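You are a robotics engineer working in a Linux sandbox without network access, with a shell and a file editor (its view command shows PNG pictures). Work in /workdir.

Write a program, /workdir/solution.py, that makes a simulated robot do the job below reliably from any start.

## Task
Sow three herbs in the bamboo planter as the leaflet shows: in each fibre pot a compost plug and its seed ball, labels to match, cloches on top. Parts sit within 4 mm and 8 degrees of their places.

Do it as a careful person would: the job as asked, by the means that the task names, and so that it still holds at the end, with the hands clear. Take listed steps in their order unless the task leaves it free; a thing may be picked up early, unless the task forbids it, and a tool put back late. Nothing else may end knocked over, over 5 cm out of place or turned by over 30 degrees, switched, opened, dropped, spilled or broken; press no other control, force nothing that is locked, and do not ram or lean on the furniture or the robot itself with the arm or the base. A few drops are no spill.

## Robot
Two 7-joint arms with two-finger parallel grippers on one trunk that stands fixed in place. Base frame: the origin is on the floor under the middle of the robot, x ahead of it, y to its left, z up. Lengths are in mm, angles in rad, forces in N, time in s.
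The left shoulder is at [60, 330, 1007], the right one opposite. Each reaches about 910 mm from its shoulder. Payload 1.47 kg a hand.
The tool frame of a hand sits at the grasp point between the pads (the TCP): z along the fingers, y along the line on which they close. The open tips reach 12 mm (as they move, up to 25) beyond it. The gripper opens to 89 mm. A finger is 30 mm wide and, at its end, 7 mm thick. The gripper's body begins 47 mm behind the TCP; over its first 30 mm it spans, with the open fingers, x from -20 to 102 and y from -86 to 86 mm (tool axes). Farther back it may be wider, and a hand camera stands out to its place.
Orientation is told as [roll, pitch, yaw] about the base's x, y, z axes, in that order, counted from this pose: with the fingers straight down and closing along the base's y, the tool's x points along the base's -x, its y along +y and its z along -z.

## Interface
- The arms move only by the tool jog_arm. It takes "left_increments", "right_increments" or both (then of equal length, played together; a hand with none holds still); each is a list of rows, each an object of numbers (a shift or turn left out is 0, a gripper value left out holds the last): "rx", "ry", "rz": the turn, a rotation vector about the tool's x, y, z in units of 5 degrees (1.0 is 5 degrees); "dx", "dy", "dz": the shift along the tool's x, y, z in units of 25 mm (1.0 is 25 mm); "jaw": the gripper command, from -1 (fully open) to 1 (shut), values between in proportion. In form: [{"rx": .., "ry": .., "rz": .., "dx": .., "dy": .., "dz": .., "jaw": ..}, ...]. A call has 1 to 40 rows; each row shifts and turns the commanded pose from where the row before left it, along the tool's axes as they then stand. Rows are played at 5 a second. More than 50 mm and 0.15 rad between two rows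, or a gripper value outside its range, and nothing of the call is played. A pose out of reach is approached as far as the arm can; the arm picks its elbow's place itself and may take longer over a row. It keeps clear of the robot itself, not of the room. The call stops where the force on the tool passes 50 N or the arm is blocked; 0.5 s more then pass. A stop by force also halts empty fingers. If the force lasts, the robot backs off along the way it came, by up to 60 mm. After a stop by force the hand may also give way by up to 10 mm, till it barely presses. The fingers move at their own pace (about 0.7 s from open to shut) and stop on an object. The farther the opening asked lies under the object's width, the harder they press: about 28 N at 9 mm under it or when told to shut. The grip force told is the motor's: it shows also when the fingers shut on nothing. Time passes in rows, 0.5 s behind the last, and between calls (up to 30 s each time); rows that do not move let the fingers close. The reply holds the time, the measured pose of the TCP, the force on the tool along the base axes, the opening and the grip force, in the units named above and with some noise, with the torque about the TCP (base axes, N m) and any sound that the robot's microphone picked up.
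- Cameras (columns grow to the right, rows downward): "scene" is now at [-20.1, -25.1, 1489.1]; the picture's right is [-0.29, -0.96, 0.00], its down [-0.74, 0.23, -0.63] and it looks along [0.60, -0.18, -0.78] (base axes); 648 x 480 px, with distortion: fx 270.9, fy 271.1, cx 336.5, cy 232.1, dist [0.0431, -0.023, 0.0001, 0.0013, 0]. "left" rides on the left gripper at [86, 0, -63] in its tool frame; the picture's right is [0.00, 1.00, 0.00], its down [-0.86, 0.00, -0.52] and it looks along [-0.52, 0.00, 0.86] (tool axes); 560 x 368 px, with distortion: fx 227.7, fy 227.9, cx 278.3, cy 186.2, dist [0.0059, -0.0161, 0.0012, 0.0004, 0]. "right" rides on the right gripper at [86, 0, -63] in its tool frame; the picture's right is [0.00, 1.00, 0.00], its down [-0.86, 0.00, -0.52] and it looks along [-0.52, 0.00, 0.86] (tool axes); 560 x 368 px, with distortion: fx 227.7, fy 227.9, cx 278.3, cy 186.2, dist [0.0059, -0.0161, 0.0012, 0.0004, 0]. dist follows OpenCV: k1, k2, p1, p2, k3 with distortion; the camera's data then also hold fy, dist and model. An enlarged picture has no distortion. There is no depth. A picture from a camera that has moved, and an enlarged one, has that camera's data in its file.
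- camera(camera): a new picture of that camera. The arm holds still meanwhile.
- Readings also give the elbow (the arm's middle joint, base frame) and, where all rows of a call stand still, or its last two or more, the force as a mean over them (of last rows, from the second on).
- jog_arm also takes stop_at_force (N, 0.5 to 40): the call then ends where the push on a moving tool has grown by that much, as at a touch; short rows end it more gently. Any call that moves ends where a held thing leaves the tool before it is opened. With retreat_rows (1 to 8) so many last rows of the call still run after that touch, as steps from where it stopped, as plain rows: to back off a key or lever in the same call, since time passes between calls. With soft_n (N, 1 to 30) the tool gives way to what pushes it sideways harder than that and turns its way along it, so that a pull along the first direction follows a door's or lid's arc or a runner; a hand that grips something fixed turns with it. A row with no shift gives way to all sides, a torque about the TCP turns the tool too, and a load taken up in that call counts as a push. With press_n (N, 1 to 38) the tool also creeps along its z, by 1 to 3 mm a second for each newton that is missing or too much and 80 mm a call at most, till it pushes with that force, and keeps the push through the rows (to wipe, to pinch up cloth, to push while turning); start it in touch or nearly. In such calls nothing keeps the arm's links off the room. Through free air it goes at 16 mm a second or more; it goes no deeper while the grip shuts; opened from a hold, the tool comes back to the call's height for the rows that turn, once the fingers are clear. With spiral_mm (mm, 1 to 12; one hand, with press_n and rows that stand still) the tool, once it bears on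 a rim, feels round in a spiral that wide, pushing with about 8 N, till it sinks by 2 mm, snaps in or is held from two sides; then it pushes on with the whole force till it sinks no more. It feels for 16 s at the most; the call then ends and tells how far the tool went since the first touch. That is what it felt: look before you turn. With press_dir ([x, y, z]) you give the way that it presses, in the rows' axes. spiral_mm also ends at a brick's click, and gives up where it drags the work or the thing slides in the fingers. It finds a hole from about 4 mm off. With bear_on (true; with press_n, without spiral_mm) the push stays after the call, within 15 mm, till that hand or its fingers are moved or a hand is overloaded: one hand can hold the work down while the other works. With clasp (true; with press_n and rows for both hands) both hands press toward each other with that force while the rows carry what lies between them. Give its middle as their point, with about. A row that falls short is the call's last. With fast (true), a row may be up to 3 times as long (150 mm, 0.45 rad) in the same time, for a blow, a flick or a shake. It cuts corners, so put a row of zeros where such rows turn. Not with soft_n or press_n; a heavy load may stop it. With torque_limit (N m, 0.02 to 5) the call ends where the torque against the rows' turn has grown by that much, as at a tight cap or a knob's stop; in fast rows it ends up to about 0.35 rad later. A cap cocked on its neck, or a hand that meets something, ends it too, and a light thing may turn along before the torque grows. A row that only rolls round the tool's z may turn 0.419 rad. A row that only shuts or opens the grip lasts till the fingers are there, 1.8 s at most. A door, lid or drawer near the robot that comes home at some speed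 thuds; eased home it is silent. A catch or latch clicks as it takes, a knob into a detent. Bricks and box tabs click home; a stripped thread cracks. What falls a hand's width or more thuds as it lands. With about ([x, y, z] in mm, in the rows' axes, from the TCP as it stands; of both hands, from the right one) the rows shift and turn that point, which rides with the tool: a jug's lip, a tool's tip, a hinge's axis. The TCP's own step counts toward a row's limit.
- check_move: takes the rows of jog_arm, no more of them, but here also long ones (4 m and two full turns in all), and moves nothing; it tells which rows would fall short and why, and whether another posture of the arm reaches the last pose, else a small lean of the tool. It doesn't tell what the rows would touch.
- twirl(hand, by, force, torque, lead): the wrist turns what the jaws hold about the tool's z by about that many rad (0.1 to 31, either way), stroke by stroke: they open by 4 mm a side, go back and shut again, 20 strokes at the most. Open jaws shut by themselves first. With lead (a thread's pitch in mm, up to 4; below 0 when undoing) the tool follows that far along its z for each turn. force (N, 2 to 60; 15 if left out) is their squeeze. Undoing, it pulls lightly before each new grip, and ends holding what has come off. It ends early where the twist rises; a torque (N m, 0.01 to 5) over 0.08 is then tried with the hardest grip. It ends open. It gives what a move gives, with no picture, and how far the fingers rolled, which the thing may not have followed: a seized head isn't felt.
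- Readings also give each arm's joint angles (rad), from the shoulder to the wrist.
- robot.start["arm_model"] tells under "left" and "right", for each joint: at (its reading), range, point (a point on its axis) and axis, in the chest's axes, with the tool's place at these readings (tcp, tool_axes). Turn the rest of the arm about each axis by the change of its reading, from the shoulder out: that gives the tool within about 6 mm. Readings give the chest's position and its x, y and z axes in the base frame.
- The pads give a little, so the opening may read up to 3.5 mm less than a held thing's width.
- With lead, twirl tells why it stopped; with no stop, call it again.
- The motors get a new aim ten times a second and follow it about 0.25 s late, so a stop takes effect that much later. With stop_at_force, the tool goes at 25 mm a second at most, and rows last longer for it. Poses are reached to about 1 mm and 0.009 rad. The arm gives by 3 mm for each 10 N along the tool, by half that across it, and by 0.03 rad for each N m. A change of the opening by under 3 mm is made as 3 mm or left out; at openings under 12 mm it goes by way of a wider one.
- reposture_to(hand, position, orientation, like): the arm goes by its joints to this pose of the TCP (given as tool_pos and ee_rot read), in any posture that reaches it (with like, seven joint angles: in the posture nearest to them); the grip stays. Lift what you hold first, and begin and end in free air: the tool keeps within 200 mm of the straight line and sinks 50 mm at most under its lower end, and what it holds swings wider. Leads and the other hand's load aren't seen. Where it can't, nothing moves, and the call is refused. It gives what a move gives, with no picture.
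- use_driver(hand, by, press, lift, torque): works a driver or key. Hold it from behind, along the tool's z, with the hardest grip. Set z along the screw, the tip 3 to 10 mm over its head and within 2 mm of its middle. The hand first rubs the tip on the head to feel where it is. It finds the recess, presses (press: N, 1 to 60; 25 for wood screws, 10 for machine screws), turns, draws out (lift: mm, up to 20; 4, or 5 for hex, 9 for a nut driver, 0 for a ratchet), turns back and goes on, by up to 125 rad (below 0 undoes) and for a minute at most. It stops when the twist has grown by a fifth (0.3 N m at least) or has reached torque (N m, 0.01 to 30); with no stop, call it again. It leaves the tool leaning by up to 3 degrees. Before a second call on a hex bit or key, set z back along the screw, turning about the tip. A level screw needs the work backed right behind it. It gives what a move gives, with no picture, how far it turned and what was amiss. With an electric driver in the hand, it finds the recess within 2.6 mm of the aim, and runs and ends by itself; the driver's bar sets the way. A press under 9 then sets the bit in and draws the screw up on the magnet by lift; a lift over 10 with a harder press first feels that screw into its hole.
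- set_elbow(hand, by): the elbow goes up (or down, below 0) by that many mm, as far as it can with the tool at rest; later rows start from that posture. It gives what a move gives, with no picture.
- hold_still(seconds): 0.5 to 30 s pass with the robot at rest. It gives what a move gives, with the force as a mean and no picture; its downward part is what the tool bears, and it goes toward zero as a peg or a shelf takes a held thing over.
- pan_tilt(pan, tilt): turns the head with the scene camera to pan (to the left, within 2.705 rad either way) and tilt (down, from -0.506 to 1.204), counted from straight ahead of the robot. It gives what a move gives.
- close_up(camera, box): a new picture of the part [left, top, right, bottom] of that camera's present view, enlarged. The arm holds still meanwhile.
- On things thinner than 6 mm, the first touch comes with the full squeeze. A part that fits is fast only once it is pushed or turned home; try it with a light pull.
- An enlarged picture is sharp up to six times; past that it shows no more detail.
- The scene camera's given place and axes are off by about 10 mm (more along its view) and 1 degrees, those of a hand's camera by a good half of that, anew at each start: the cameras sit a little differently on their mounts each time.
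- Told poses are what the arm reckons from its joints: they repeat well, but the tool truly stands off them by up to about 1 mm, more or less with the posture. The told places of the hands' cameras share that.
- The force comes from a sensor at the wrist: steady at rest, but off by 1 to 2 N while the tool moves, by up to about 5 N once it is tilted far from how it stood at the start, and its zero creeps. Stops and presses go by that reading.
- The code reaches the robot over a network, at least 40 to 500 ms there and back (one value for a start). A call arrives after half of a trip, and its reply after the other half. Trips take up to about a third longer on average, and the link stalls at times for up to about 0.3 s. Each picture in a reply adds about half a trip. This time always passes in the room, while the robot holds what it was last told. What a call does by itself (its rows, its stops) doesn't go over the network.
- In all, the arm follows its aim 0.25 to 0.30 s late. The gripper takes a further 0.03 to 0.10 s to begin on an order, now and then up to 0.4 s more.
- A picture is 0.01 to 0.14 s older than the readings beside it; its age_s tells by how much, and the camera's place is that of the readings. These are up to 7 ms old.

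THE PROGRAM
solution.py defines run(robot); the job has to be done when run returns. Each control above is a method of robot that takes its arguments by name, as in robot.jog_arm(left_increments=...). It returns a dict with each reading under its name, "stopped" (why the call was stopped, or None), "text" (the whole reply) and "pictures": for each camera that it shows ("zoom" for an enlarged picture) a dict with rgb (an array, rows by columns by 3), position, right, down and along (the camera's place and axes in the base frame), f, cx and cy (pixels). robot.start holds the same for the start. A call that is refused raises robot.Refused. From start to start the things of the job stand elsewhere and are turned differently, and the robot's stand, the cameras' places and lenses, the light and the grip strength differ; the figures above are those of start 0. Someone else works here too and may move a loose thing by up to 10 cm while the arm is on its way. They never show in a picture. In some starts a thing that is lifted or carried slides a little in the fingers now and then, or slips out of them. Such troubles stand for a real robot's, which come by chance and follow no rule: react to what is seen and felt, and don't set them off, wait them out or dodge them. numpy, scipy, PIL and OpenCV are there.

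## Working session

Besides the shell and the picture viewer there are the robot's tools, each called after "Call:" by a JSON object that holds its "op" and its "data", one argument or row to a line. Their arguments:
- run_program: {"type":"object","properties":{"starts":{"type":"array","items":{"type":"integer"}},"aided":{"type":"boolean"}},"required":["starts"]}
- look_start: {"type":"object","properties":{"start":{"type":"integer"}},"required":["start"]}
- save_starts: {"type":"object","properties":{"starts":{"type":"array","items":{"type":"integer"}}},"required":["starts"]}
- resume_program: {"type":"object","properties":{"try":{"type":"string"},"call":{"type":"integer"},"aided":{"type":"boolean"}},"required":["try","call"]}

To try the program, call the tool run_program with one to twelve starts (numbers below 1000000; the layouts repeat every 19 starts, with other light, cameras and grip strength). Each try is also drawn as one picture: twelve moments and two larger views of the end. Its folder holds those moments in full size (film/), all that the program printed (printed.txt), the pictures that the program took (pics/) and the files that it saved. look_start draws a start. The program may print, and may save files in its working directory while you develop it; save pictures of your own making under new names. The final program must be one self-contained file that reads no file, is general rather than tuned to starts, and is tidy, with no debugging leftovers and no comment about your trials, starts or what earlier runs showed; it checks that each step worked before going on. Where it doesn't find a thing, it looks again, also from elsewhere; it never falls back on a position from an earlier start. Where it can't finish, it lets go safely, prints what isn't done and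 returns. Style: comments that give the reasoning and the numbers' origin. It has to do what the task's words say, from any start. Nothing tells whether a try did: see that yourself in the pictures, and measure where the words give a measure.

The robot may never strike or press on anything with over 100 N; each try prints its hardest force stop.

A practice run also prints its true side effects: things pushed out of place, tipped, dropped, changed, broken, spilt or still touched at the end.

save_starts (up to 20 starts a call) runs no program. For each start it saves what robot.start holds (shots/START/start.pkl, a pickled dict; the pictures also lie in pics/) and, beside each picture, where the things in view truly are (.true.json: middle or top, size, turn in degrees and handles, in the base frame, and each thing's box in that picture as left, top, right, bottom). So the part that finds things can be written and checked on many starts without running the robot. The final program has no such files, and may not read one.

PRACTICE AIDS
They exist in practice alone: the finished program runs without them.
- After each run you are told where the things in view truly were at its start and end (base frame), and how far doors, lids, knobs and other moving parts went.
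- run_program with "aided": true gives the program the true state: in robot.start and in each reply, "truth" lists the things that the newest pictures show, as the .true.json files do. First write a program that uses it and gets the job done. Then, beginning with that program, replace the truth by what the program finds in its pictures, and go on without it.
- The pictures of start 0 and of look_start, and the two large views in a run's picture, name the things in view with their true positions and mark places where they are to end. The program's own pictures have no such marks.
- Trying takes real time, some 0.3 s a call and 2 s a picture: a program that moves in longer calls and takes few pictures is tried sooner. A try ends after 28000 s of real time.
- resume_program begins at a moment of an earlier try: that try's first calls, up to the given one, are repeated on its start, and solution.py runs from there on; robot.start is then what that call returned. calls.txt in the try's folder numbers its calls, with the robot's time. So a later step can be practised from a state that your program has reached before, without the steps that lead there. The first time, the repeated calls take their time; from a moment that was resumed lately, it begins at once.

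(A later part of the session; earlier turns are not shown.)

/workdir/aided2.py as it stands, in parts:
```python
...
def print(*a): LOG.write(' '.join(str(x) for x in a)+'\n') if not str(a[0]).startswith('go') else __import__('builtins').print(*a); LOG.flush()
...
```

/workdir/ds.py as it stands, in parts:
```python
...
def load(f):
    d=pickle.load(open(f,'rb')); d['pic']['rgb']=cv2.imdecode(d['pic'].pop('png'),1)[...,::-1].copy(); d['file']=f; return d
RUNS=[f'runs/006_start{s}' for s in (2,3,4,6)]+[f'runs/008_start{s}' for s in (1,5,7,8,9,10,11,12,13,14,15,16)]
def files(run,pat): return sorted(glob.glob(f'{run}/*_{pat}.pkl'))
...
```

```bash
cd /workdir && cat src/b_view.py
```

```text
# ---------------------------------------------------------------------------- pictures

class View:
    """A picture together with its camera."""

    def __init__(self, picture, mount=None, gains=1.0):
        self.rgb = picture["rgb"].astype(np.float32) * np.asarray(gains, np.float32)
        axes = np.column_stack([picture["right"], picture["down"], picture["along"]])
        self.told = Pose(np.array(picture["position"], float),
                         Rotation.from_matrix(axes).as_matrix())
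        self.camera = self.told if mount is None else self.told @ mount
        self.focal = np.array([picture["f"], picture.get("fy", picture["f"])], float)
        self.centre = np.array([picture["cx"], picture["cy"]], float)
        self.distortion = np.array(picture.get("dist", np.zeros(5)), float)
        self.size = np.array(self.rgb.shape[1::-1])
        self.free = np.ones(self.rgb.shape[:2], np.float32)  # 0 where something hides the view
        self.maps = {}

    def project(self, points):
        local = (np.asarray(points, float) - self.camera.p) @ self.camera.R
        depth = np.maximum(local[..., 2], 1.0)
        x, y = local[..., 0] / depth, local[..., 1] / depth
        k1, k2, p1, p2, k3 = self.distortion
        r2 = np.minimum(x * x + y * y, 2.5)  # the lens model holds only inside the picture
        k = 1 + r2 * (k1 + r2 * (k2 + r2 * k3))
        return self.centre + self.focal * np.stack(
            [x * k + 2 * p1 * x * y + p2 * (r2 + 2 * x * x),
             y * k + p1 * (r2 + 2 * y * y) + 2 * p2 * x * y], axis=-1)

    def scale(self, point):
        """Pixels to the millimetre at that point."""
        return self.focal[0] / max((point - self.camera.p) @ self.camera.R[:, 2], 20.0)

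    def hide(self, points, margin=2.0):
        """Rule out the part of the picture that a convex body covers, margin mm wider."""
        local = (points - self.camera.p) @ self.camera.R
        if local[:, 2].min() < 5.0:
            return
        hull = cv2.convexHull(np.clip(self.project(points), -2e4, 2e4).round().astype(np.int32))
        cv2.fillConvexPoly(self.free, hull, 0.0)
        if margin > 0:
            width = max(1, int(2 * margin * self.scale(points.mean(axis=0))))
            cv2.polylines(self.free, [hull], True, 0.0, width)

    def map(self, feature):
        if feature not in self.maps:
            self.maps[feature] = feature(cv2.GaussianBlur(self.rgb, (0, 0), 0.7))
        return self.maps[feature]

    @staticmethod
    def sample(image, pixels):
        """The image at those pixels, 0 outside it."""
        at = [pixels[..., 1], pixels[..., 0]]
        if image.ndim == 2:
            return map_coordinates(image, at, order=1)
        return np.stack([map_coordinates(image[..., c], at, order=1)
                         for c in range(image.shape[2])], axis=-1)

    def sees(self, points):
        return self.sample(self.free, self.project(points)) > 0.99

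    def plan(self, image, middle, half, cell):
        """The image redrawn on the level square round middle, and the place of each cell."""
        steps = np.arange(-half, half + cell / 2, cell)
        x, y = np.meshgrid(steps, steps)
        places = middle + np.stack([x, y, np.zeros_like(x)], axis=-1)
        pixels = np.clip(self.project(places), -1e4, 1e4).astype(np.float32)
        return cv2.remap(image, pixels[..., 0], pixels[..., 1], cv2.INTER_LINEAR), places


# Feature maps: each is high on its part and low round it.  All but the first are ratios,
# so that shade and exposure drop out.

def ratio(a, b):
    return (a - b) / (a + b + 12.0)  # the constant keeps the grain of dark areas down


def bamboo(rgb):
    return (rgb[..., 0] - rgb[..., 2]) / 120.0


def bright(rgb):
    return np.log(rgb + 10.0)


def dark(rgb):
    return -np.log(rgb.mean(axis=2) + 10.0)


def red(rgb):
    return ratio(rgb[..., 0], rgb[..., 1]) - 0.5 * np.maximum(ratio(rgb[..., 1], rgb[..., 2]), 0)


def yellow(rgb):
    return ratio(rgb[..., 1], rgb[..., 2]) - 2.0 * np.abs(ratio(rgb[..., 0], rgb[..., 1]) - 0.05)\
        - 0.1


def blue(rgb):
    return ratio(rgb[..., 2], rgb[..., 0])


def green(rgb):
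    return ratio(rgb[..., 1], np.maximum(rgb[..., 0], rgb[..., 2]))


COLOURS = {"red": red, "yellow": yellow, "blue": blue}


# ---------------------------------------------------------------------------- outlines

@dataclass
class Edge:
    """Points of a part's outline, in the part's frame.  Seen from the camera, the side that
    is high in the feature map lies to the left of the direction of travel."""
    points: np.ndarray
    ahead: np.ndarray
    feature: object
    contrast: float  # the least step in the map that counts as this edge


@dataclass
class Fit:
    pose: Pose
    match: float  # share of the outline in view that was found where the pose puts it
    seen: float   # share of the outline that is in view


def search_edge(view, edge, pose, reach):
    """Look across the outline, reach mm to either side, for the step that belongs to it."""
    points = pose(edge.points)
    pixels = view.project(points)
    ahead = view.project(points + 0.1 * edge.ahead @ pose.R.T) - pixels
    outward = unit(np.column_stack([-ahead[:, 1], ahead[:, 0]]) + 1e-12)
    scale = view.scale(points.mean(axis=0))
    span = max(reach * scale, 2.0)
    pace = max(0.5, span / 24)
    gap = int(round(max(1.5, 0.3 * scale) / pace)) or 1
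    count = int(span / pace) + gap + 1
    offsets = np.arange(-count, count + 1) * pace
    lines = pixels[:, None] + offsets[:, None] * outward[:, None]
    profile = view.sample(view.map(edge.feature), lines)
    drop = profile[:, :-2 * gap] - profile[:, 2 * gap:]
    if drop.ndim == 3:
        drop = drop.max(axis=2)
    free = view.sample(view.free, lines) > 0.99
    drop *= free[:, :-2 * gap] & free[:, 2 * gap:]
    offsets = offsets[gap:-gap]
    peak = (drop[:, 1:-1] >= drop[:, :-2]) & (drop[:, 1:-1] >= drop[:, 2:])
    # Of several steps prefer the near one, so that a neighbour's edge does not capture it.
    merit = peak * np.minimum(drop[:, 1:-1], 4 * edge.contrast) \
        * np.exp(-0.7 * (offsets[1:-1] / span) ** 2)
    best = merit.argmax(axis=1) + 1
    rows = np.arange(len(best))
    before, at, after = (drop[rows, best + k] for k in (-1, 0, 1))
    fine = 0.5 * (before - after) / np.minimum(before - 2 * at + after, -1e-6)
    found = pixels + (offsets[best] + np.clip(fine, -1, 1) * pace)[:, None] * outward
    seen = free[:, count - gap] & free[:, count + gap]
    return found, outward / scale, seen & (at > edge.contrast) & (merit.max(axis=1) > 0), seen


def fit_outline(view, outline, start, moves, reaches, slack=0.8, pivot=(0.0, 0.0, 0.0)):
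    """Move a part until its outline lies on the edges in the picture.

    outline(view, pose) lists the part's edges.  The rows of moves are the shifts and turns
    that are allowed (see Pose.nudged), each as large as it is expected to be at most.
    The search narrows through reaches; an edge within slack mm counts as a match.
    """
    moves = np.asarray(moves, float)
    amounts = np.zeros(len(moves))
    for reach in reaches:
        pose = start.nudged(amounts @ moves, pivot)
        edges = outline(view, pose)
        found, normals, good, seen = (np.concatenate(column) for column in zip(
            *[search_edge(view, edge, pose, reach) for edge in edges]))
        points = np.concatenate([edge.points for edge in edges])
        if good.sum() < 6:
            return Fit(pose, 0.0, float(seen.mean()))

        def misses(values):
            pixels = view.project(start.nudged(values @ moves, pivot)(points[good]))
            return ((pixels - found[good]) * normals[good]).sum(axis=1)

        for spread in (0.6, 0.3, 0.15):  # Gauss-Newton, trusting outliers less each time
            miss = misses(amounts)
            slopes = np.column_stack([(misses(amounts + 1e-4 * e) - miss) / 1e-4
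                                      for e in np.eye(len(moves))])
            weights = 1.0 / (1.0 + (miss / max(spread * reach, 0.3 * slack)) ** 2) ** 2
            weighted = slopes.T * weights
            amounts = amounts - np.linalg.solve(weighted @ slopes + np.eye(len(moves)),
                                                weighted @ miss + amounts)
    slack = max(slack, 0.8 / view.scale(start.p))
    match = (np.abs(misses(amounts)) < slack).sum() / max(seen.sum(), 1)
    return Fit(start.nudged(amounts @ moves, pivot), float(match), float(seen.mean()))


def freedom(x=0.0, y=0.0, z=0.0, lean=0.0, yaw=0.0):
    """Moves for fit_outline along and about the base's axes."""
    sizes = np.array([x, y, z, lean, lean, yaw])
    return np.diag(sizes)[sizes > 0]


# ---------------------------------------------------------------------------- the planter

def planter_outline(empty_wells):
    edges = [Edge(*trace(rectangle(PLANTER_HALF), 4.0), bamboo, 0.10)]
    for x in STATIONS:
        edges.append(Edge(*trace(rectangle(SLOT_HALF, 0, (x, SLOT_Y))[::-1], 1.5), bamboo, 0.10))
        if empty_wells:
            rim = circle(WELL_RADIUS, 0, 96, (x, WELL_Y))[::-1]
            edges.append(Edge(*trace(rim, 3.0), bamboo, 0.10))
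    return lambda view, pose: edges


def find_planter(view, middle, half, empty_wells=True):
    """Search the level square round middle for the planter's top; its fit, or None."""
    cell = 4.0
    image, places = view.plan(np.clip(view.map(bamboo), 0, 1) * view.free, middle, half, cell)
    steps = np.arange(-44, 45) * cell
    x, y = np.meshgrid(steps, steps)
    guesses = []
    for yaw in range(0, 360, 5):
        local = np.stack([x, y, 0 * x], axis=-1) @ turn("z", yaw)
        outside = (np.abs(local[..., :2]) - PLANTER_HALF).max(axis=-1)
        top = outside < 0
        for station in STATIONS:
            top &= np.hypot(local[..., 0] - station, local[..., 1] - WELL_Y) > WELL_RADIUS
        rest = ~top & (outside < 20.0)
        score = cv2.filter2D(image, -1, (top / top.sum() - rest / rest.sum()).astype(np.float32),
                             borderType=cv2.BORDER_CONSTANT)
        guesses.append((score.max(), upright(*places.reshape(-1, 3)[score.argmax()], yaw)))
    fits = []
    for _, guess in sorted(guesses, key=lambda g: -g[0])[:3]:
        for flip in (0.0, 180.0):  # only the slots and the wells' offset tell its front
            fits.append(fit_outline(view, planter_outline(empty_wells),
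                                    upright(*guess.p, guess.yaw + flip),
                                    freedom(30, 30, 15, 2, 15), (14, 10, 6, 3, 1.5)))
    best = max(fits, key=lambda fit: fit.match)
    return best if best.match > 0.55 and best.seen > 0.4 else None


def white_balance(view, planter):
    """Gains that bring the bamboo to its usual colour, which takes out a camera's cast."""
    spots = planter([[x, y, 0] for x in np.arange(-130, 131, 5) for y in (-52, -44, 24, 32, 40)])
    colour = np.median(view.sample(view.rgb, view.project(spots[view.sees(spots)])), axis=0)
    gains = np.array([190.0, 141.0, 73.0]) / colour
    return gains / gains[1]


def solve_mount(sightings):
    """How the hand camera really sits, from (told camera pose, planter as seen from that
    camera) pairs: the mount that makes all of them show one level planter.
    Returns the mount, the planter and each sighting's misfit."""
    corners = rectangle(PLANTER_HALF)
    first = sightings[0][0] @ sightings[0][1]

    def unpack(v):
        return Pose(v[:3], Rotation.from_rotvec(v[3:6], degrees=True).as_matrix()), upright(*v[6:])

    def misfits(v):
        mount, planter = unpack(v)
        return np.array([(told @ mount @ seen)(corners) - planter(corners)
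                         for told, seen in sightings])

    # The mount is off by some 6 mm and 0.6 degrees, a told pose by some 0.6 mm.
    v = least_squares(lambda v: np.r_[misfits(v).ravel() / 0.6, v[:3] / 6.0, v[3:6] / 0.6],
                      np.r_[np.zeros(6), first.p, first.yaw], loss="soft_l1", f_scale=2.0).x
    return (*unpack(v), np.linalg.norm(misfits(v), axis=2).mean(axis=1))
```

```bash
cd /workdir && cat dv.py ds.py t_cal.py mont.py base.py
```

```text
import glob,types,sys
src=''.join(open(f).read() for f in sorted(glob.glob('/workdir/src/[a-z]_*.py')))
open('/workdir/lib.py','w').write(src)
from lib import *
from ds import *
def tool_of(d): return Pose(*d['pose'])
def mkview(d,mount=None,gains=1.0):
    v=View(d['pic'],mount,gains)
    if d['cam']=='right':
        for lo,hi in hand_boxes(d['width'])[:6]: v.hide(tool_of(d)(box_corners(lo,hi)),2.0 if mount is not None else 7)
    return v
def draw(view,outline,pose,im=None,s=1,col=(0,255,0)):
    if im is None: im=cv2.resize(np.clip(view.rgb*(0.6+0.4*view.free[...,None]),0,255).astype(np.uint8)[...,::-1].copy(),None,fx=s,fy=s,interpolation=cv2.INTER_CUBIC)
    for e in outline(view,pose):
        for u in view.project(pose(e.points)): cv2.circle(im,tuple(((u+.5)*s-.5).round().astype(int).tolist()),0 if s<2 else 1,col,-1)
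    return im
import pickle,glob,cv2,numpy as np
def load(f):
    d=pickle.load(open(f,'rb')); d['pic']['rgb']=cv2.imdecode(d['pic'].pop('png'),1)[...,::-1].copy(); d['file']=f; return d
RUNS=[f'runs/006_start{s}' for s in (2,3,4,6)]+[f'runs/008_start{s}' for s in (1,5,7,8,9,10,11,12,13,14,15,16)]
def files(run,pat): return sorted(glob.glob(f'{run}/*_{pat}.pkl'))
def things(d,k): return [t for t in d['known'] if k in t['name']]
def at(d,x,y,z):
    pl=things(d,'planter')[0]; a=np.radians(pl['yaw']); return np.array([pl['centre'][0]+x*np.cos(a)-y*np.sin(a),pl['centre'][1]+x*np.sin(a)+y*np.cos(a),z])
from dv import *
import time
np.set_printoptions(precision=2,suppress=True,linewidth=200)
out={}
for r in RUNS:
    t0=time.time()
    d=load(files(r,'survey_z')[0]); v=mkview(d); f=find_planter(v,np.array([650,-200,774.]),400); t1=time.time()-t0
    T=things(d,'planter')[0]; S=[];ms=[]
    for i in range(4):
        d=load(files(r,f'cal{i}_z')[0]); v=mkview(d)
        g=fit_outline(v,planter_outline(True),upright(*f.pose.p[:2],774,f.pose.yaw),freedom(30,30,15,2,5),(30,20,12,6,3,1.5,1))
        if g.match<.6: g=find_planter(v,f.pose.p,250); g=fit_outline(v,planter_outline(True),g.pose,freedom(30,30,15,2,5),(1.5,1))
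        S.append((v.camera,v.camera.inverse()@g.pose)); ms.append(g.match)
    m,p,res=solve_mount(S); gains=white_balance(mkview(d,m),p)
    out[r]=(m.p,m.R,p.p,p.yaw,gains)
    print(r[-2:],f'{t1:.1f}s scene {f.match:.2f}',(f.pose.p-T['centre']).round(),'m',np.array(ms),'mount',m.p.round(1),Rotation.from_matrix(m.R).as_rotvec(degrees=True),'err',(p.p-T['centre']-[0,0,17]).round(1),round(p.yaw-T['yaw'],2),'res',res.round(1))
pickle.dump(out,open('cal.pkl','wb'))
import sys
from PIL import Image, ImageDraw
def mont(files,out,cols=2,scale=1,label=True):
    ims=[Image.open(f).convert('RGB') for f in files]
    ims=[i.resize((int(i.width*scale),int(i.height*scale)),Image.LANCZOS) for i in ims]
    w=max(i.width for i in ims);h=max(i.height for i in ims)
    W=Image.new('RGB',(w*cols,h*((len(ims)+cols-1)//cols)))
    for k,i in enumerate(ims):
        if label: ImageDraw.Draw(i).text((2,2),files[k].split('/')[-1],fill=(255,0,255))
        W.paste(i,(w*(k%cols),h*(k//cols)))
    W.save(out)
if __name__=='__main__': mont(sys.argv[4:],sys.argv[1],int(sys.argv[2]),float(sys.argv[3]))
import numpy as np, cv2, pickle
from scipy.spatial.transform import Rotation as Rot
R0=np.diag([-1.,1.,-1.])
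def rot_of(rpy): return Rot.from_euler('xyz',rpy).as_matrix()@R0
def down(yaw_deg,pitch_deg=0,roll_deg=0): return rot_of(np.radians([roll_deg,pitch_deg,yaw_deg]))
class B:
    def __init__(s,robot):
        s.r=robot; s.last=dict(robot.start); s.n=0; s.jaw={'left':-1,'right':-1}
    def upd(s,rep):
        s.last.update(rep); return rep
    def pose(s,h): return np.array(s.last[h+'_tool_pos'],float),rot_of(s.last[h+'_ee_rot'])
    def rows(s,p0,Ra,p1,Rb,step=40,turn=0.13,jaw=None):
        rv=Rot.from_matrix(Ra.T@Rb).as_rotvec()
        n=max(1,int(np.ceil(max(np.linalg.norm(p1-p0)/step,np.linalg.norm(rv)/turn))))
        out=[];R=Ra
        for i in range(n):
            d=R.T@(p1-p0)/n/25; w=np.degrees(rv/n)/5
            row=dict(dx=d[0],dy=d[1],dz=d[2],rx=w[0],ry=w[1],rz=w[2])
            if jaw is not None: row['jaw']=jaw
            out.append({k:float(v) for k,v in row.items()}); R=R@Rot.from_rotvec(rv/n).as_matrix()
        return out
    def move(s,h,p,R=None,step=40,jaw=None,**kw):
        p0,Ra=s.pose(h); R=Ra if R is None else R
        rows=s.rows(p0,Ra,np.array(p,float),R,step,jaw=jaw)
        for i in range(0,len(rows),40):
            rep=s.upd(s.r.jog_arm(**{h+'_increments':rows[i:i+40]},**kw))
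        p1,R1=s.pose(h)
        print('move',h,np.round(p,1),'err',np.round(p1-p,1),np.round(np.degrees(Rot.from_matrix(R1@R.T).as_rotvec()),2),rep['stopped'],'t',rep['time'],'F',rep[h+'_force'],'w',rep[h+'_grip_width'],rep[h+'_grip_force'],'q',rep[h+'_joint angles'],list(rep.get('pictures',{})))
        return rep
    def save(s,name,rep):
        pickle.dump(rep,open(name+'.pkl','wb'))
        for c,p in rep['pictures'].items(): cv2.imwrite(f'{name}_{c}.png',p['rgb'][...,::-1])
def project(pic,P):
    d=np.asarray(P,float)-pic['position']; x=d@pic['right']/(d@pic['along']); y=d@pic['down']/(d@pic['along'])
    if 'dist' in pic:
        k1,k2,p1,p2,k3=pic['dist']; r2=x*x+y*y; k=1+k1*r2+k2*r2*r2+k3*r2**3
        x,y=x*k+2*p1*x*y+p2*(r2+2*x*x),y*k+p1*(r2+2*y*y)+2*p2*x*y
    return np.stack([pic['f']*x+pic['cx'],pic.get('fy',pic['f'])*y+pic['cy']],-1)
def jaw_of(w): return float(np.clip(1-2*w/89.0,-1,1))
def tip_of(w): return 12+np.sqrt(55**2-(w/2-9)**2)-42.04
class A(B):
    yaw=0.;pitch=0.
    def go(s,p,yaw=None,pitch=None,step=40,w=None,h='right',quiet=False,**kw):
        p=np.array(p,float); p0,Ra=s.pose(h)
        yaw=s.yaw if yaw is None else yaw; pitch=s.pitch if pitch is None else pitch
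        n=max(1,int(np.ceil(max(np.linalg.norm(p-p0)/step,np.hypot(yaw-s.yaw,pitch-s.pitch)/7.))))
        rows=[];pa=p0
        for i in range(1,n+1):
            t=i/n; pb=p0+(p-p0)*t; Rb=down(s.yaw+(yaw-s.yaw)*t,s.pitch+(pitch-s.pitch)*t)
            rows+=s.rows(pa,Ra,pb,Rb,49,0.148,jaw=None if w is None else jaw_of(w)); pa,Ra=pb,Rb
        for i in range(0,len(rows),40):
            rep=s.upd(s.r.jog_arm(**{h+'_increments':rows[i:i+40]},**kw))
        s.yaw,s.pitch=yaw,pitch
        p1,R1=s.pose(h)
        print('go',np.round(p,1),yaw,pitch,'err',np.round(p1-p,1),np.round(np.degrees(Rot.from_matrix(R1@Ra.T).as_rotvec()),1),'F',rep[h+'_force'],'w',rep[h+'_grip_width'],rep[h+'_grip_force'],'q',np.round(rep[h+'_joint angles'],1),[e[:90] for e in s.extra(rep)])
        return rep
    def extra(s,rep):
        return [l for l in rep['text'].split('\n') if not l.startswith(('left','right','time','chest','head'))]
    def grip(s,w,h='right'):
        rep=s.upd(s.r.jog_arm(**{h+'_increments':[{'jaw':jaw_of(w)}]}))
        print('grip',w,'->',rep[h+'_grip_width'],rep[h+'_grip_force'],rep[h+'_tool_pos'],'F',rep[h+'_force'],s.extra(rep)); return rep
    def snap(s,name,cam='right',P=None,w=140):
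        rep=s.r.camera(camera=cam); 
        rep.update({k:v for k,v in s.last.items() if k.startswith('right_')})
        s.save(name,rep)
        if P is not None:
            pic=rep['pictures'][cam]; H,W=pic['rgb'].shape[:2]
            u,v=project(pic,P); h=w*H/W
            l=int(np.clip(u-w/2,0,W-w)); t=int(np.clip(v-h/2,0,H-h))
            z=s.r.close_up(camera=cam,box=[l,t,l+w,int(t+h)]); z.update({k:v for k,v in s.last.items() if k.startswith('right_')}); s.save(name+'z',z)
        return rep.get('truth')
def show(T,key):
    for t in T or []:
        if key in t['name']: print('   T',t['name'],t['centre'],t['yaw'],t['tilt'],t['foot_top_z'])
```

```bash
cd /workdir && cat aided2.py
```

```text
import numpy as np, cv2, pickle
from scipy.spatial.transform import Rotation as Rot
R0=np.diag([-1.,1.,-1.])
def rot_of(rpy): return Rot.from_euler('xyz',rpy).as_matrix()@R0
def down(yaw_deg,pitch_deg=0,roll_deg=0): return rot_of(np.radians([roll_deg,pitch_deg,yaw_deg]))
class B:
    def __init__(s,robot):
        s.r=robot; s.last=dict(robot.start); s.n=0; s.jaw={'left':-1,'right':-1}
    def upd(s,rep):
        s.last.update(rep); return rep
    def pose(s,h): return np.array(s.last[h+'_tool_pos'],float),rot_of(s.last[h+'_ee_rot'])
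    def rows(s,p0,Ra,p1,Rb,step=40,turn=0.13,jaw=None):
        rv=Rot.from_matrix(Ra.T@Rb).as_rotvec()
        n=max(1,int(np.ceil(max(np.linalg.norm(p1-p0)/step,np.linalg.norm(rv)/turn))))
        out=[];R=Ra
        for i in range(n):
            d=R.T@(p1-p0)/n/25; w=np.degrees(rv/n)/5
            row=dict(dx=d[0],dy=d[1],dz=d[2],rx=w[0],ry=w[1],rz=w[2])
            if jaw is not None: row['jaw']=jaw
            out.append({k:float(v) for k,v in row.items()}); R=R@Rot.from_rotvec(rv/n).as_matrix()
        return out
    def move(s,h,p,R=None,step=40,jaw=None,**kw):
        p0,Ra=s.pose(h); R=Ra if R is None else R
        rows=s.rows(p0,Ra,np.array(p,float),R,step,jaw=jaw)
        for i in range(0,len(rows),40):
            rep=s.upd(s.r.jog_arm(**{h+'_increments':rows[i:i+40]},**kw))
        p1,R1=s.pose(h)
        print('move',h,np.round(p,1),'err',np.round(p1-p,1),np.round(np.degrees(Rot.from_matrix(R1@R.T).as_rotvec()),2),rep['stopped'],'t',rep['time'],'F',rep[h+'_force'],'w',rep[h+'_grip_width'],rep[h+'_grip_force'],'q',rep[h+'_joint angles'],list(rep.get('pictures',{})))
        return rep
    def save(s,name,rep):
        pickle.dump(rep,open(name+'.pkl','wb'))
        for c,p in rep['pictures'].items(): cv2.imwrite(f'{name}_{c}.png',p['rgb'][...,::-1])
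def project(pic,P):
    d=np.asarray(P,float)-pic['position']; x=d@pic['right']/(d@pic['along']); y=d@pic['down']/(d@pic['along'])
    if 'dist' in pic:
        k1,k2,p1,p2,k3=pic['dist']; r2=x*x+y*y; k=1+k1*r2+k2*r2*r2+k3*r2**3
        x,y=x*k+2*p1*x*y+p2*(r2+2*x*x),y*k+p1*(r2+2*y*y)+2*p2*x*y
    return np.stack([pic['f']*x+pic['cx'],pic.get('fy',pic['f'])*y+pic['cy']],-1)
def jaw_of(w): return float(np.clip(1-2*w/89.0,-1,1))
def tip_of(w): return 12+np.sqrt(55**2-(w/2-9)**2)-42.04
class A(B):
    yaw=0.;pitch=0.
    def go(s,p,yaw=None,pitch=None,step=40,w=None,h='right',quiet=False,**kw):
        p=np.array(p,float); p0,Ra=s.pose(h)
        yaw=s.yaw if yaw is None else yaw; pitch=s.pitch if pitch is None else pitch
        n=max(1,int(np.ceil(max(np.linalg.norm(p-p0)/step,np.hypot(yaw-s.yaw,pitch-s.pitch)/7.))))
        rows=[];pa=p0
        for i in range(1,n+1):
            t=i/n; pb=p0+(p-p0)*t; Rb=down(s.yaw+(yaw-s.yaw)*t,s.pitch+(pitch-s.pitch)*t)
            rows+=s.rows(pa,Ra,pb,Rb,49,0.148,jaw=None if w is None else jaw_of(w)); pa,Ra=pb,Rb
        for i in range(0,len(rows),40):
            rep=s.upd(s.r.jog_arm(**{h+'_increments':rows[i:i+40]},**kw))
        s.yaw,s.pitch=yaw,pitch
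        p1,R1=s.pose(h)
        print('go',np.round(p,1),yaw,pitch,'err',np.round(p1-p,1),np.round(np.degrees(Rot.from_matrix(R1@Ra.T).as_rotvec()),1),'F',rep[h+'_force'],'w',rep[h+'_grip_width'],rep[h+'_grip_force'],'q',np.round(rep[h+'_joint angles'],1),[e[:90] for e in s.extra(rep)])
        return rep
    def extra(s,rep):
        return [l for l in rep['text'].split('\n') if not l.startswith(('left','right','time','chest','head'))]
    def grip(s,w,h='right'):
        rep=s.upd(s.r.jog_arm(**{h+'_increments':[{'jaw':jaw_of(w)}]}))
        print('grip',w,'->',rep[h+'_grip_width'],rep[h+'_grip_force'],rep[h+'_tool_pos'],'F',rep[h+'_force'],s.extra(rep)); return rep
    def snap(s,name,cam='right',P=None,w=140):
        rep=s.r.camera(camera=cam); 
        rep.update({k:v for k,v in s.last.items() if k.startswith('right_')})
        s.save(name,rep)
        if P is not None:
            pic=rep['pictures'][cam]; H,W=pic['rgb'].shape[:2]
            u,v=project(pic,P); h=w*H/W
            l=int(np.clip(u-w/2,0,W-w)); t=int(np.clip(v-h/2,0,H-h))
            z=s.r.close_up(camera=cam,box=[l,t,l+w,int(t+h)]); z.update({k:v for k,v in s.last.items() if k.startswith('right_')}); s.save(name+'z',z)
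        return rep.get('truth')
def show(T,key):
    for t in T or []:
        if key in t['name']: print('   T',t['name'],t['centre'],t['yaw'],t['tilt'],t['foot_top_z'])
S=np.array([60,-330,1007.])
def margin(p,R):
    z=R[:,2]; d=p-247*z-S; a=d@z; r=np.linalg.norm(d-a*z)
    return 648.9-np.hypot(a,r-76)
class Lost(Exception): pass
LOG=open('log.txt','w')
def print(*a): LOG.write(' '.join(str(x) for x in a)+'\n') if not str(a[0]).startswith('go') else __import__('builtins').print(*a); LOG.flush()
class D(A):
    known={}
    def go(s,p,yaw=None,pitch=None,step=40,w=None,h='right',**kw):
        import io,contextlib
        f=io.StringIO()
        with contextlib.redirect_stdout(f): rep=A.go(s,p,yaw,pitch,step,w,h,**kw)
        ex=s.extra(rep); e=np.linalg.norm(s.pose(h)[0]-p)
        if (ex and not (kw and 'changed by as much' in ex[0] and len(ex)==1 and step<6)) or (e>3 and not ex): print(s.tag,rep['time'],f.getvalue().strip()[:200],[x[:150] for x in ex])
        if rep['stopped'] and 'left the tool' in rep['stopped']: raise Lost()
        return rep
    def grip(s,w,h='right'):
        rep=s.upd(s.r.jog_arm(**{h+'_increments':[{'jaw':jaw_of(w)}]}))
        if s.extra(rep): print(s.tag,'grip',s.extra(rep))
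        return rep[h+'_grip_width'],rep[h+'_grip_force']
    def keep(s,name,rep,cam):
        pic=dict(list(rep['pictures'].values())[0]); pic['png']=cv2.imencode('.png',pic.pop('rgb')[...,::-1])[1]
        s.n+=1
        pickle.dump(dict(pic=pic,cam=cam,truth=rep.get('truth'),known=[dict(t) for t in s.things],pose=s.pose('right'),width=s.last['right_grip_width'],q=s.last['right_joint angles'],yaw=s.yaw,pitch=s.pitch),open(f'{s.n:03d}_{name}.pkl','wb'))
    def note(s,rep):
        seen=list(rep.get('truth') or []); free=list(range(len(s.things)))
        pairs=sorted((np.linalg.norm(np.subtract(t['centre'],s.things[j]['centre']))if j!=s.held else np.linalg.norm(np.subtract(t['centre'],s.pose('right')[0]))*0.5,i,j) for i,t in enumerate(seen) for j in free if s.things[j]['name']==t['name'])
        ui=set();uj=set()
        for d,i,j in pairs:
            if i in ui or j in uj: continue
            ui.add(i);uj.add(j)
            if j!=s.held and d>2.5: print(s.tag,'MOVED',seen[i]['name'],s.things[j]['centre'],'->',seen[i]['centre'],'tilt',seen[i]['tilt'],'yaw',s.things[j]['yaw'],seen[i]['yaw'],'t',s.last['time'],'hand',s.last['right_tool_pos'])
            s.things[j].update(seen[i])
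    def look(s,name,cam='right',P=None,w=140,full=True):
        if full:
            rep=s.r.camera(camera=cam); s.note(rep); s.keep(name,rep,cam); s.pics[cam]=rep['pictures'][cam]
        if P is not None:
            pic=s.pics[cam]; H,W=pic['rgb'].shape[:2]
            u,v=project(pic,P); h=w*H/W
            l=int(np.clip(u-w/2,0,W-w)); t=int(np.clip(v-h/2,0,H-h))
            z=s.r.close_up(camera=cam,box=[l,t,l+w,int(t+h)]); s.note(z); s.keep(name+'_z',z,cam)
    def inhand(s,j):
        p,R=s.pose('right'); t=s.things[j]; return (R.T@(np.array(t['centre'])-p)).round(1),t['tilt']
def run(robot):
    b=D(robot); b.things=[dict(t) for t in robot.start['truth']]; b.held=None; b.pics={}; b.tag='start'
    b.upd(robot.jog_arm(left_increments=b.rows(*b.pose('left'),np.array([400,330,1100.]),down(0)))); 
    b.upd(robot.reposture_to(hand='right',position=[400,-560,1100],orientation=[0,0,float(np.radians(60))],like=[-1.0,-0.2,0.4,1.9,0.1,1.5,1.5])); b.yaw=60; print('posture',b.last['right_joint angles'],b.last['time'],b.extra(b.last))
    b.look('survey','scene',[600,-250,780],260)
    ids=lambda k:[j for j,t in enumerate(b.things) if k in t['name']]
    pl=b.things[ids('planter')[0]]
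    def at(x,y,z=0):
        a=np.radians(pl['yaw']); return np.array([pl['centre'][0]+x*np.cos(a)-y*np.sin(a),pl['centre'][1]+x*np.sin(a)+y*np.cos(a),z])
    b.look('survey_pl','scene',at(0,-40,770),130,full=False)
    b.go([450,-400,1050],pl['yaw']+90,0)
    for i,(dy,pit,h,x,y) in enumerate([(90,0,950,0,-60),(90,15,1000,0,0),(180,10,940,20,-20),(270,25,1000,0,-40)]):
        b.go(at(x,y,h),pl['yaw']+dy,pit); b.look(f'cal{i}',P=at(0,0,774),w=300)
    b.go(at(0,-60,1000),pl['yaw']+180,0)
    jobs=[('pot',None,k) for k in (1,0,-1)]+[('plug',None,k) for k in (1,0,-1)]+[('ball',c,k) for c,k in(('red',-1),('yellow',0),('blue',1))]+[('label',c,k) for c,k in(('red',-1),('yellow',0),('blue',1))]+[('cloche',None,k) for k in (1,0,-1)]
    done=set()
    for kind,col,k in jobs:
        j=[j for j in ids(kind) if j not in done and (col is None or col in b.things[j]['name'])][0]; done.add(j); t=b.things[j]
        for attempt in range(3):
            b.tag=f'{kind}{k}.{attempt}'; name=f'{kind}{k+1}'
            if t['tilt']>10 or t['foot_top_z'][0]>756 or t['foot_top_z'][0]<735: print(b.tag,'GIVE UP',t); break
            try:
                for _ in range(3):
                    p=np.array(t['centre'],float); foot=t['foot_top_z'][0]
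                    yaw=pl['yaw']+180; yaw2=yaw; pitch=0
                    wo,wg,wr,hz,dep={'pot':(78,53,70,58,16),'plug':(60,39,52,43,6),'ball':(34,13,24,9,4),'label':(20,0,16,93,20),'cloche':(44,10,40,66,0)}[kind]
                    tipz=foot+hz-dep; tip=np.array([0,0,tip_of(wg+5)])
                    dest=at(88*k,47 if kind=='label' else -10,tipz-foot+{'pot':748,'plug':751,'ball':782,'label':748,'cloche':774}[kind])
                    if kind=='label': yaw=t['yaw']+180
                    if kind=='ball': yaw=t['yaw']+300 if 0 else t['yaw']+90
                    if kind=='cloche': yaw=180+np.degrees(np.arctan2(p[1]+330,p[0]-60)); yaw2=180; tip=np.array([-15,0,25.]); pitch=20
                    g=np.array([*p[:2],tipz]); up={'pot':75,'plug':85,'ball':100,'label':100,'cloche':60}[kind]
                    while pitch<55 and min(margin(g-down(yaw,pitch)@tip+[0,0,up],down(yaw,pitch)),margin(dest-down(yaw2,pitch)@tip+[0,0,up],down(yaw2,pitch)))<10: pitch+=5
                    G=g-down(yaw,pitch)@tip
                    cur=b.pose('right')[0]; zt=max(cur[2],920 if kind!='cloche' else 940)
                    b.go([*cur[:2],zt]); b.go([*G[:2],max(G[2]+up,900)],yaw,pitch,w=wo)
                    b.look(name+'_pre',P=p+[0,0,15],w=200 if kind!='label' else 140)
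                    if np.linalg.norm(p-t['centre'])>=2: continue
                    b.go(G+[0,0,dep+22]); b.look(name+'_near',P=p+[0,0,15],w=200 if kind!='label' else 140)
                    if np.linalg.norm(p-t['centre'])<2: break
                b.go(G,step=20,stop_at_force=6); w=b.grip(wg); b.held=j
                if w[0]<wg+0.8: print(b.tag,'EMPTY',w); b.held=None; b.grip(wo); b.go(G+[0,0,up]); b.look(name+'_miss'); continue
                h0=(b.pose('right')[1].T@(p-b.pose('right')[0])).round(1)
                b.go(G+[0,0,30],step=15); b.go(G+[0,0,up]); b.look(name+'_up'); h1=b.inhand(j)
                dest[:2]=at(88*k,47 if kind=='label' else -10)[:2]
                Dd=dest-down(yaw2,pitch)@tip; hov={'pot':40,'plug':62,'ball':45,'label':32,'cloche':42}[kind]
                
                if kind=='cloche':
                    b.go(G+[-60,0,130]); b.go(Dd+[0,0,96],yaw2)
                else: b.go([*Dd[:2],max(G[2]+up,Dd[2]+hov)],yaw2)
                b.go(Dd+[0,0,hov]); b.look(name+'_hold',P=at(88*k,47 if kind=='label' else -10,800),w=140 if kind=='label' else 250); h2=b.inhand(j)
                if kind=='label': b.look(name+'_holdscene','scene',at(88*k,47,810),108)
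                slid=max(np.abs(h2[0]-h0).max(),np.abs(h1[0]-h0).max())>2.6 or (h2[1]>2 and kind!='ball')
                print(b.tag,'SLID' if slid else 'ok','pitch',pitch,'grip',w,b.last['right_grip_width'],b.last['right_grip_force'],h0,h1,h2)
                off=at(88*k,47 if kind=='label' else -10)-t['centre']; off[2]=0
                if kind=='label' or np.linalg.norm(off)<1.5: off*=0
                Dd=Dd+off; b.go(Dd+[0,0,hov])
                try: b.go(Dd+[0,0,-4],step=4,stop_at_force=3)
                except Lost: pass
                if kind in('plug','ball'): b.go(b.pose('right')[0]+[0,0,1.5])
                b.grip(wr); b.go(Dd+[0,0,80]); b.look(name+'_in',P=at(88*k,47 if kind=='label' else -10,800),w=200); b.held=None
                e=np.array(t['centre'])-at(88*k,47 if kind=='label' else -10)
                if np.hypot(*e[:2])>3 or (t['tilt']>5 and kind!='ball'): print(b.tag,'BAD',e.round(1),t['tilt'])
                break
            except Lost:
                print(b.tag,'LOST at',b.last['right_tool_pos'],b.last['time'],b.last['right_grip_width'],b.last['right_grip_force']); b.look(name+'_lost'); b.look(name+'_lostscene','scene',b.pose('right')[0]*[1,1,0]+[0,0,760],200)
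                b.grip(wo); b.go(b.pose('right')[0]+[0,0,50]); b.look(name+'_lost2'); b.held=None; print('   now',t)
    b.go([480,-500,1000],150,10)
    b.look('end','scene',at(0,0,790),108)
```

```bash
cd /workdir && cat > show.py <<'E'
from ds import *
import sys
def sheet(fs,out,cols=3,w=560):
    ims=[]
    for f in fs:
        d=load(f); im=d['pic']['rgb'][...,::-1].copy(); im=cv2.resize(im,(w,int(w*368/560)),interpolation=cv2.INTER_AREA); cv2.putText(im,f.split('start')[1][:-4],(2,12),0,.4,(255,0,255)); ims.append(im)
    while len(ims)%cols: ims.append(ims[0]*0)
    cv2.imwrite(out,np.vstack([np.hstack(ims[i:i+cols]) for i in range(0,len(ims),cols)]))
def tile(ims,out,cols=3,w=560):
    ims=[cv2.resize(im,(w,int(w*368/560)),interpolation=cv2.INTER_AREA) for im in ims]
    while len(ims)%cols: ims.append(ims[0]*0)
    cv2.imwrite(out,np.vstack([np.hstack(ims[i:i+cols]) for i in range(0,len(ims),cols)]))
if __name__=='__main__':
    r=[x for x in RUNS if x.endswith('start'+sys.argv[1])][0]
    fs=[files(r,p)[-1] for p in sys.argv[2:]]
    sheet(fs,'m0.png')
E
python show.py 7 survey_z pot2_pre pot2_pre_z pot2_near_z pot2_hold pot2_hold_z pot2_in_z plug2_pre_z plug2_near_z plug2_hold_z plug2_in_z ball0_pre_z; python - <<'E'
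from ds import *
d=load(files(RUNS[6],'pot2_pre_z')[0]); print(d['pic']['rgb'].shape,{k:v for k,v in d['pic'].items() if k!='rgb'}); 
for t in d['known']: print(t)
E
```

```text
(369, 560, 3) {'position': array([ 460.4, -233.2,  962.4]), 'right': array([-0.8057, -0.5923, -0.0029]), 'down': array([-0.5083,  0.6888,  0.5171]), 'along': array([-0.3042,  0.4182, -0.856 ]), 'f': 637.0, 'cx': 286.7, 'cy': 245.5, 'age_s': 0.047}
{'name': 'bamboo planter', 'centre': [644.0, -226.0, 757.0], 'size': [276.0, 116.0, 34.0], 'yaw': -54.0, 'tilt': 0, 'foot_top_z': [740.0, 774.0]}
{'name': 'fibre pot', 'centre': [411.0, -162.0, 769.0], 'size': [62.0, 62.0, 58.0], 'yaw': -41.0, 'tilt': 0, 'foot_top_z': [740.0, 798.0]}
{'name': 'compost plug', 'centre': [332.0, -113.0, 761.0], 'size': [45.0, 45.0, 43.0], 'yaw': -20.0, 'tilt': 0, 'foot_top_z': [740.0, 783.0]}
{'name': 'red seed ball', 'centre': [539.0, -293.0, 761.0], 'size': [18.0, 18.0, 18.0], 'yaw': -43.0, 'tilt': 0, 'foot_top_z': [752.0, 770.0]}
{'name': 'red basil label', 'centre': [605.0, -399.0, 794.0], 'size': [16.0, 2.0, 93.0], 'yaw': -46.0, 'tilt': 2, 'foot_top_z': [748.0, 841.0]}
{'name': 'clear cloche', 'centre': [742.0, -472.0, 780.0], 'size': [77.0, 77.0, 80.0], 'yaw': -35.0, 'tilt': 0, 'foot_top_z': [740.0, 820.0]}
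{'name': 'fibre pot', 'centre': [481.0, -109.0, 769.0], 'size': [62.0, 62.0, 58.0], 'yaw': -42.0, 'tilt': 0, 'foot_top_z': [740.0, 798.0]}
{'name': 'compost plug', 'centre': [381.0, -53.0, 761.0], 'size': [45.0, 45.0, 43.0], 'yaw': -30.0, 'tilt': 0, 'foot_top_z': [740.0, 783.0]}
{'name': 'yellow seed ball', 'centre': [466.0, -225.0, 761.0], 'size': [18.0, 18.0, 18.0], 'yaw': -43.0, 'tilt': 0, 'foot_top_z': [752.0, 770.0]}
{'name': 'yellow dill label', 'centre': [640.0, -434.0, 794.0], 'size': [16.0, 2.0, 93.0], 'yaw': -46.0, 'tilt': 2, 'foot_top_z': [748.0, 841.0]}
{'name': 'clear cloche', 'centre': [827.0, -337.0, 780.0], 'size': [77.0, 77.0, 80.0], 'yaw': -58.0, 'tilt': 0, 'foot_top_z': [740.0, 820.0]}
{'name': 'fibre pot', 'centre': [604.0, 24.0, 769.0], 'size': [62.0, 62.0, 58.0], 'yaw': -69.0, 'tilt': 0, 'foot_top_z': [740.0, 798.0]}
{'name': 'compost plug', 'centre': [452.0, 44.0, 761.0], 'size': [45.0, 45.0, 43.0], 'yaw': -31.0, 'tilt': 0, 'foot_top_z': [740.0, 783.0]}
{'name': 'blue seed ball', 'centre': [503.0, -259.0, 761.0], 'size': [18.0, 18.0, 18.0], 'yaw': -43.0, 'tilt': 0, 'foot_top_z': [752.0, 770.0]}
{'name': 'blue parsley label', 'centre': [570.0, -363.0, 794.0], 'size': [16.0, 2.0, 93.0], 'yaw': -46.0, 'tilt': 2, 'foot_top_z': [748.0, 841.0]}
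{'name': 'clear cloche', 'centre': [863.0, -513.0, 780.0], 'size': [77.0, 77.0, 80.0], 'yaw': -23.0, 'tilt': 0, 'foot_top_z': [740.0, 820.0]}
```

View /workdir/m0.png

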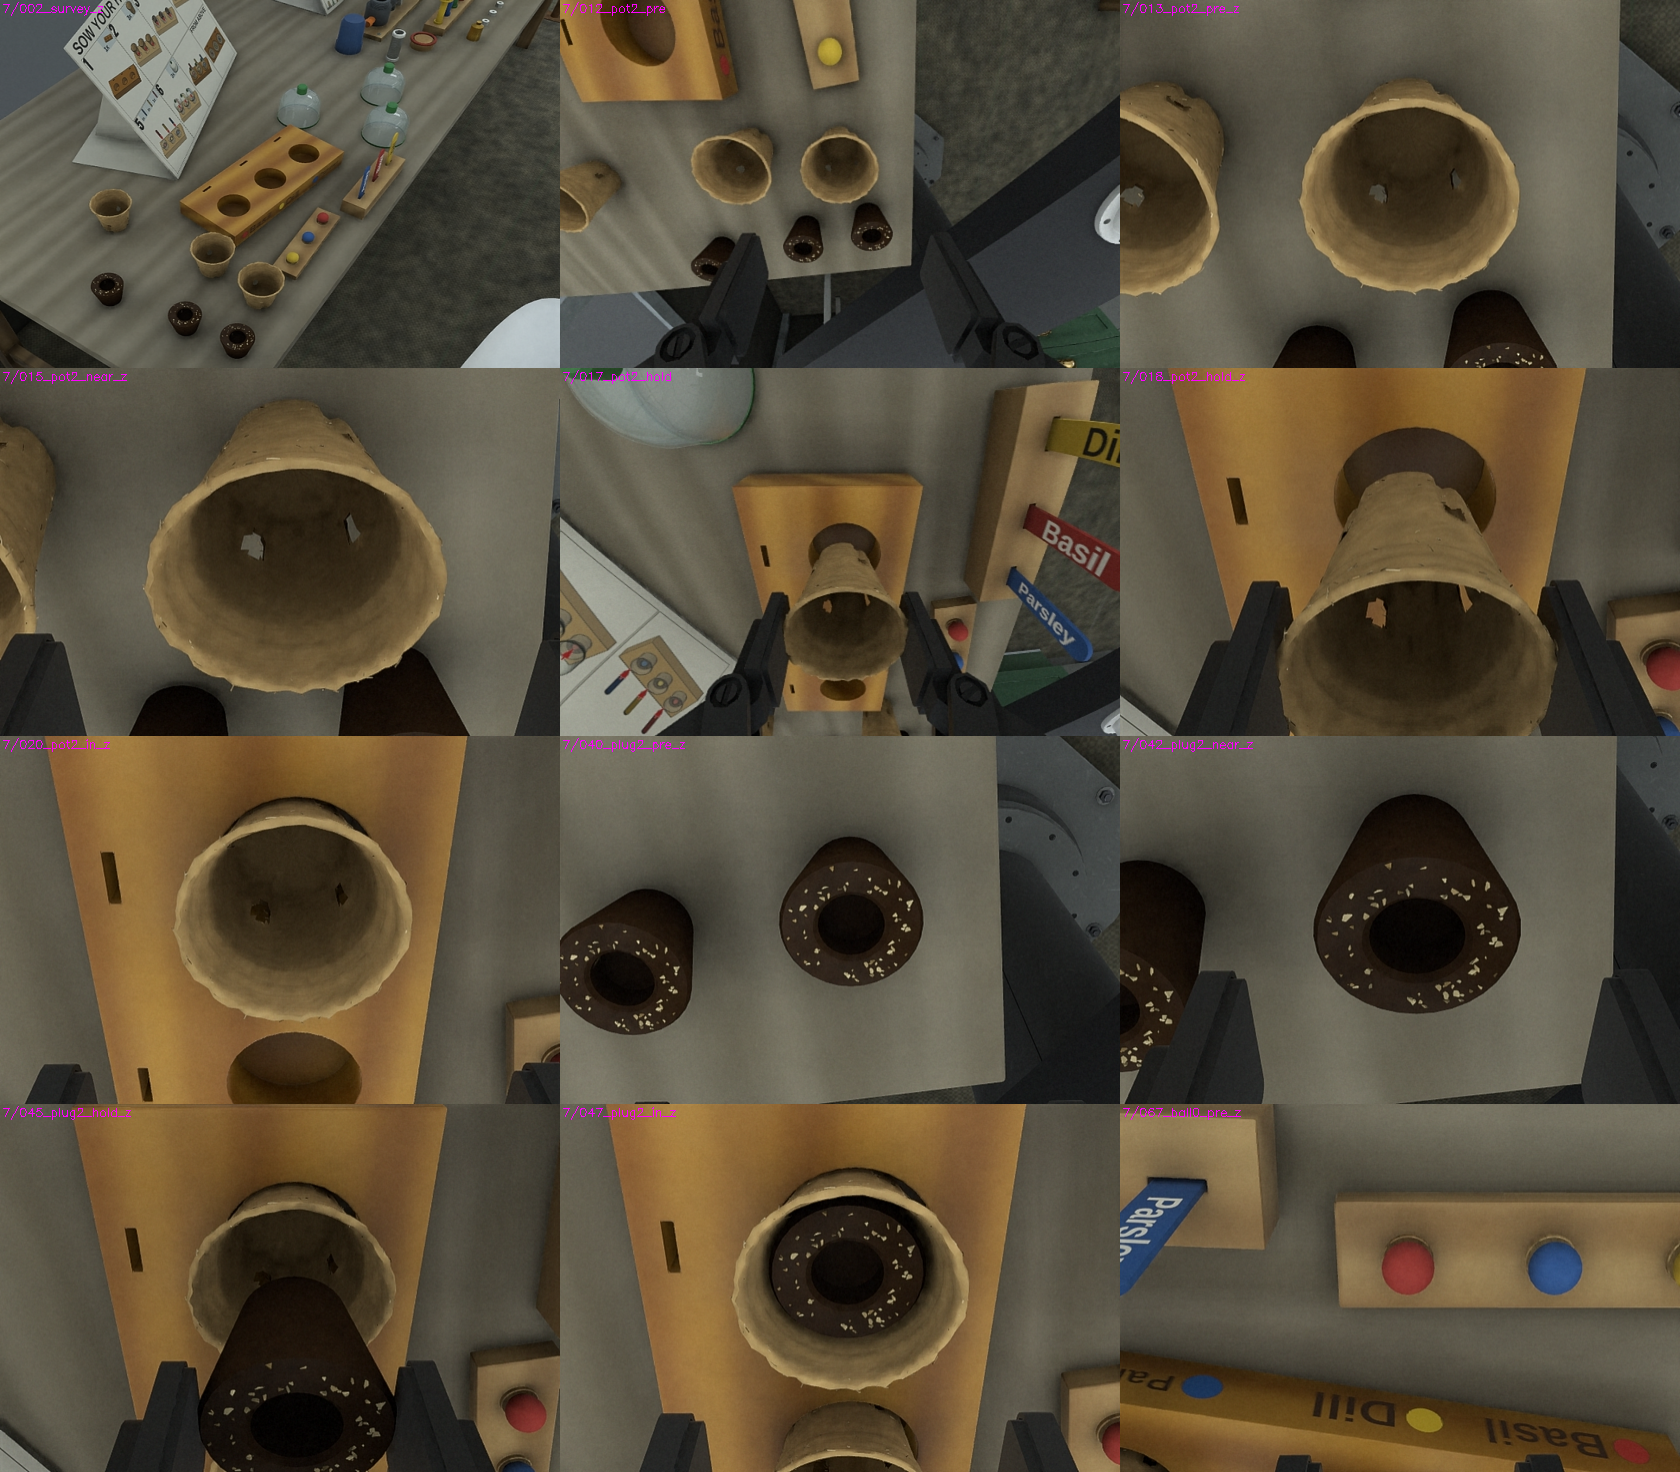

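```bash
cd /workdir && python show.py 7 ball0_near_z ball0_hold_z ball0_in_z label1_pre label1_near_z label1_hold label1_hold_z label1_in_z cloche1_pre_z cloche1_near_z cloche1_hold_z cloche1_in_z
```

```text
(no output)
```

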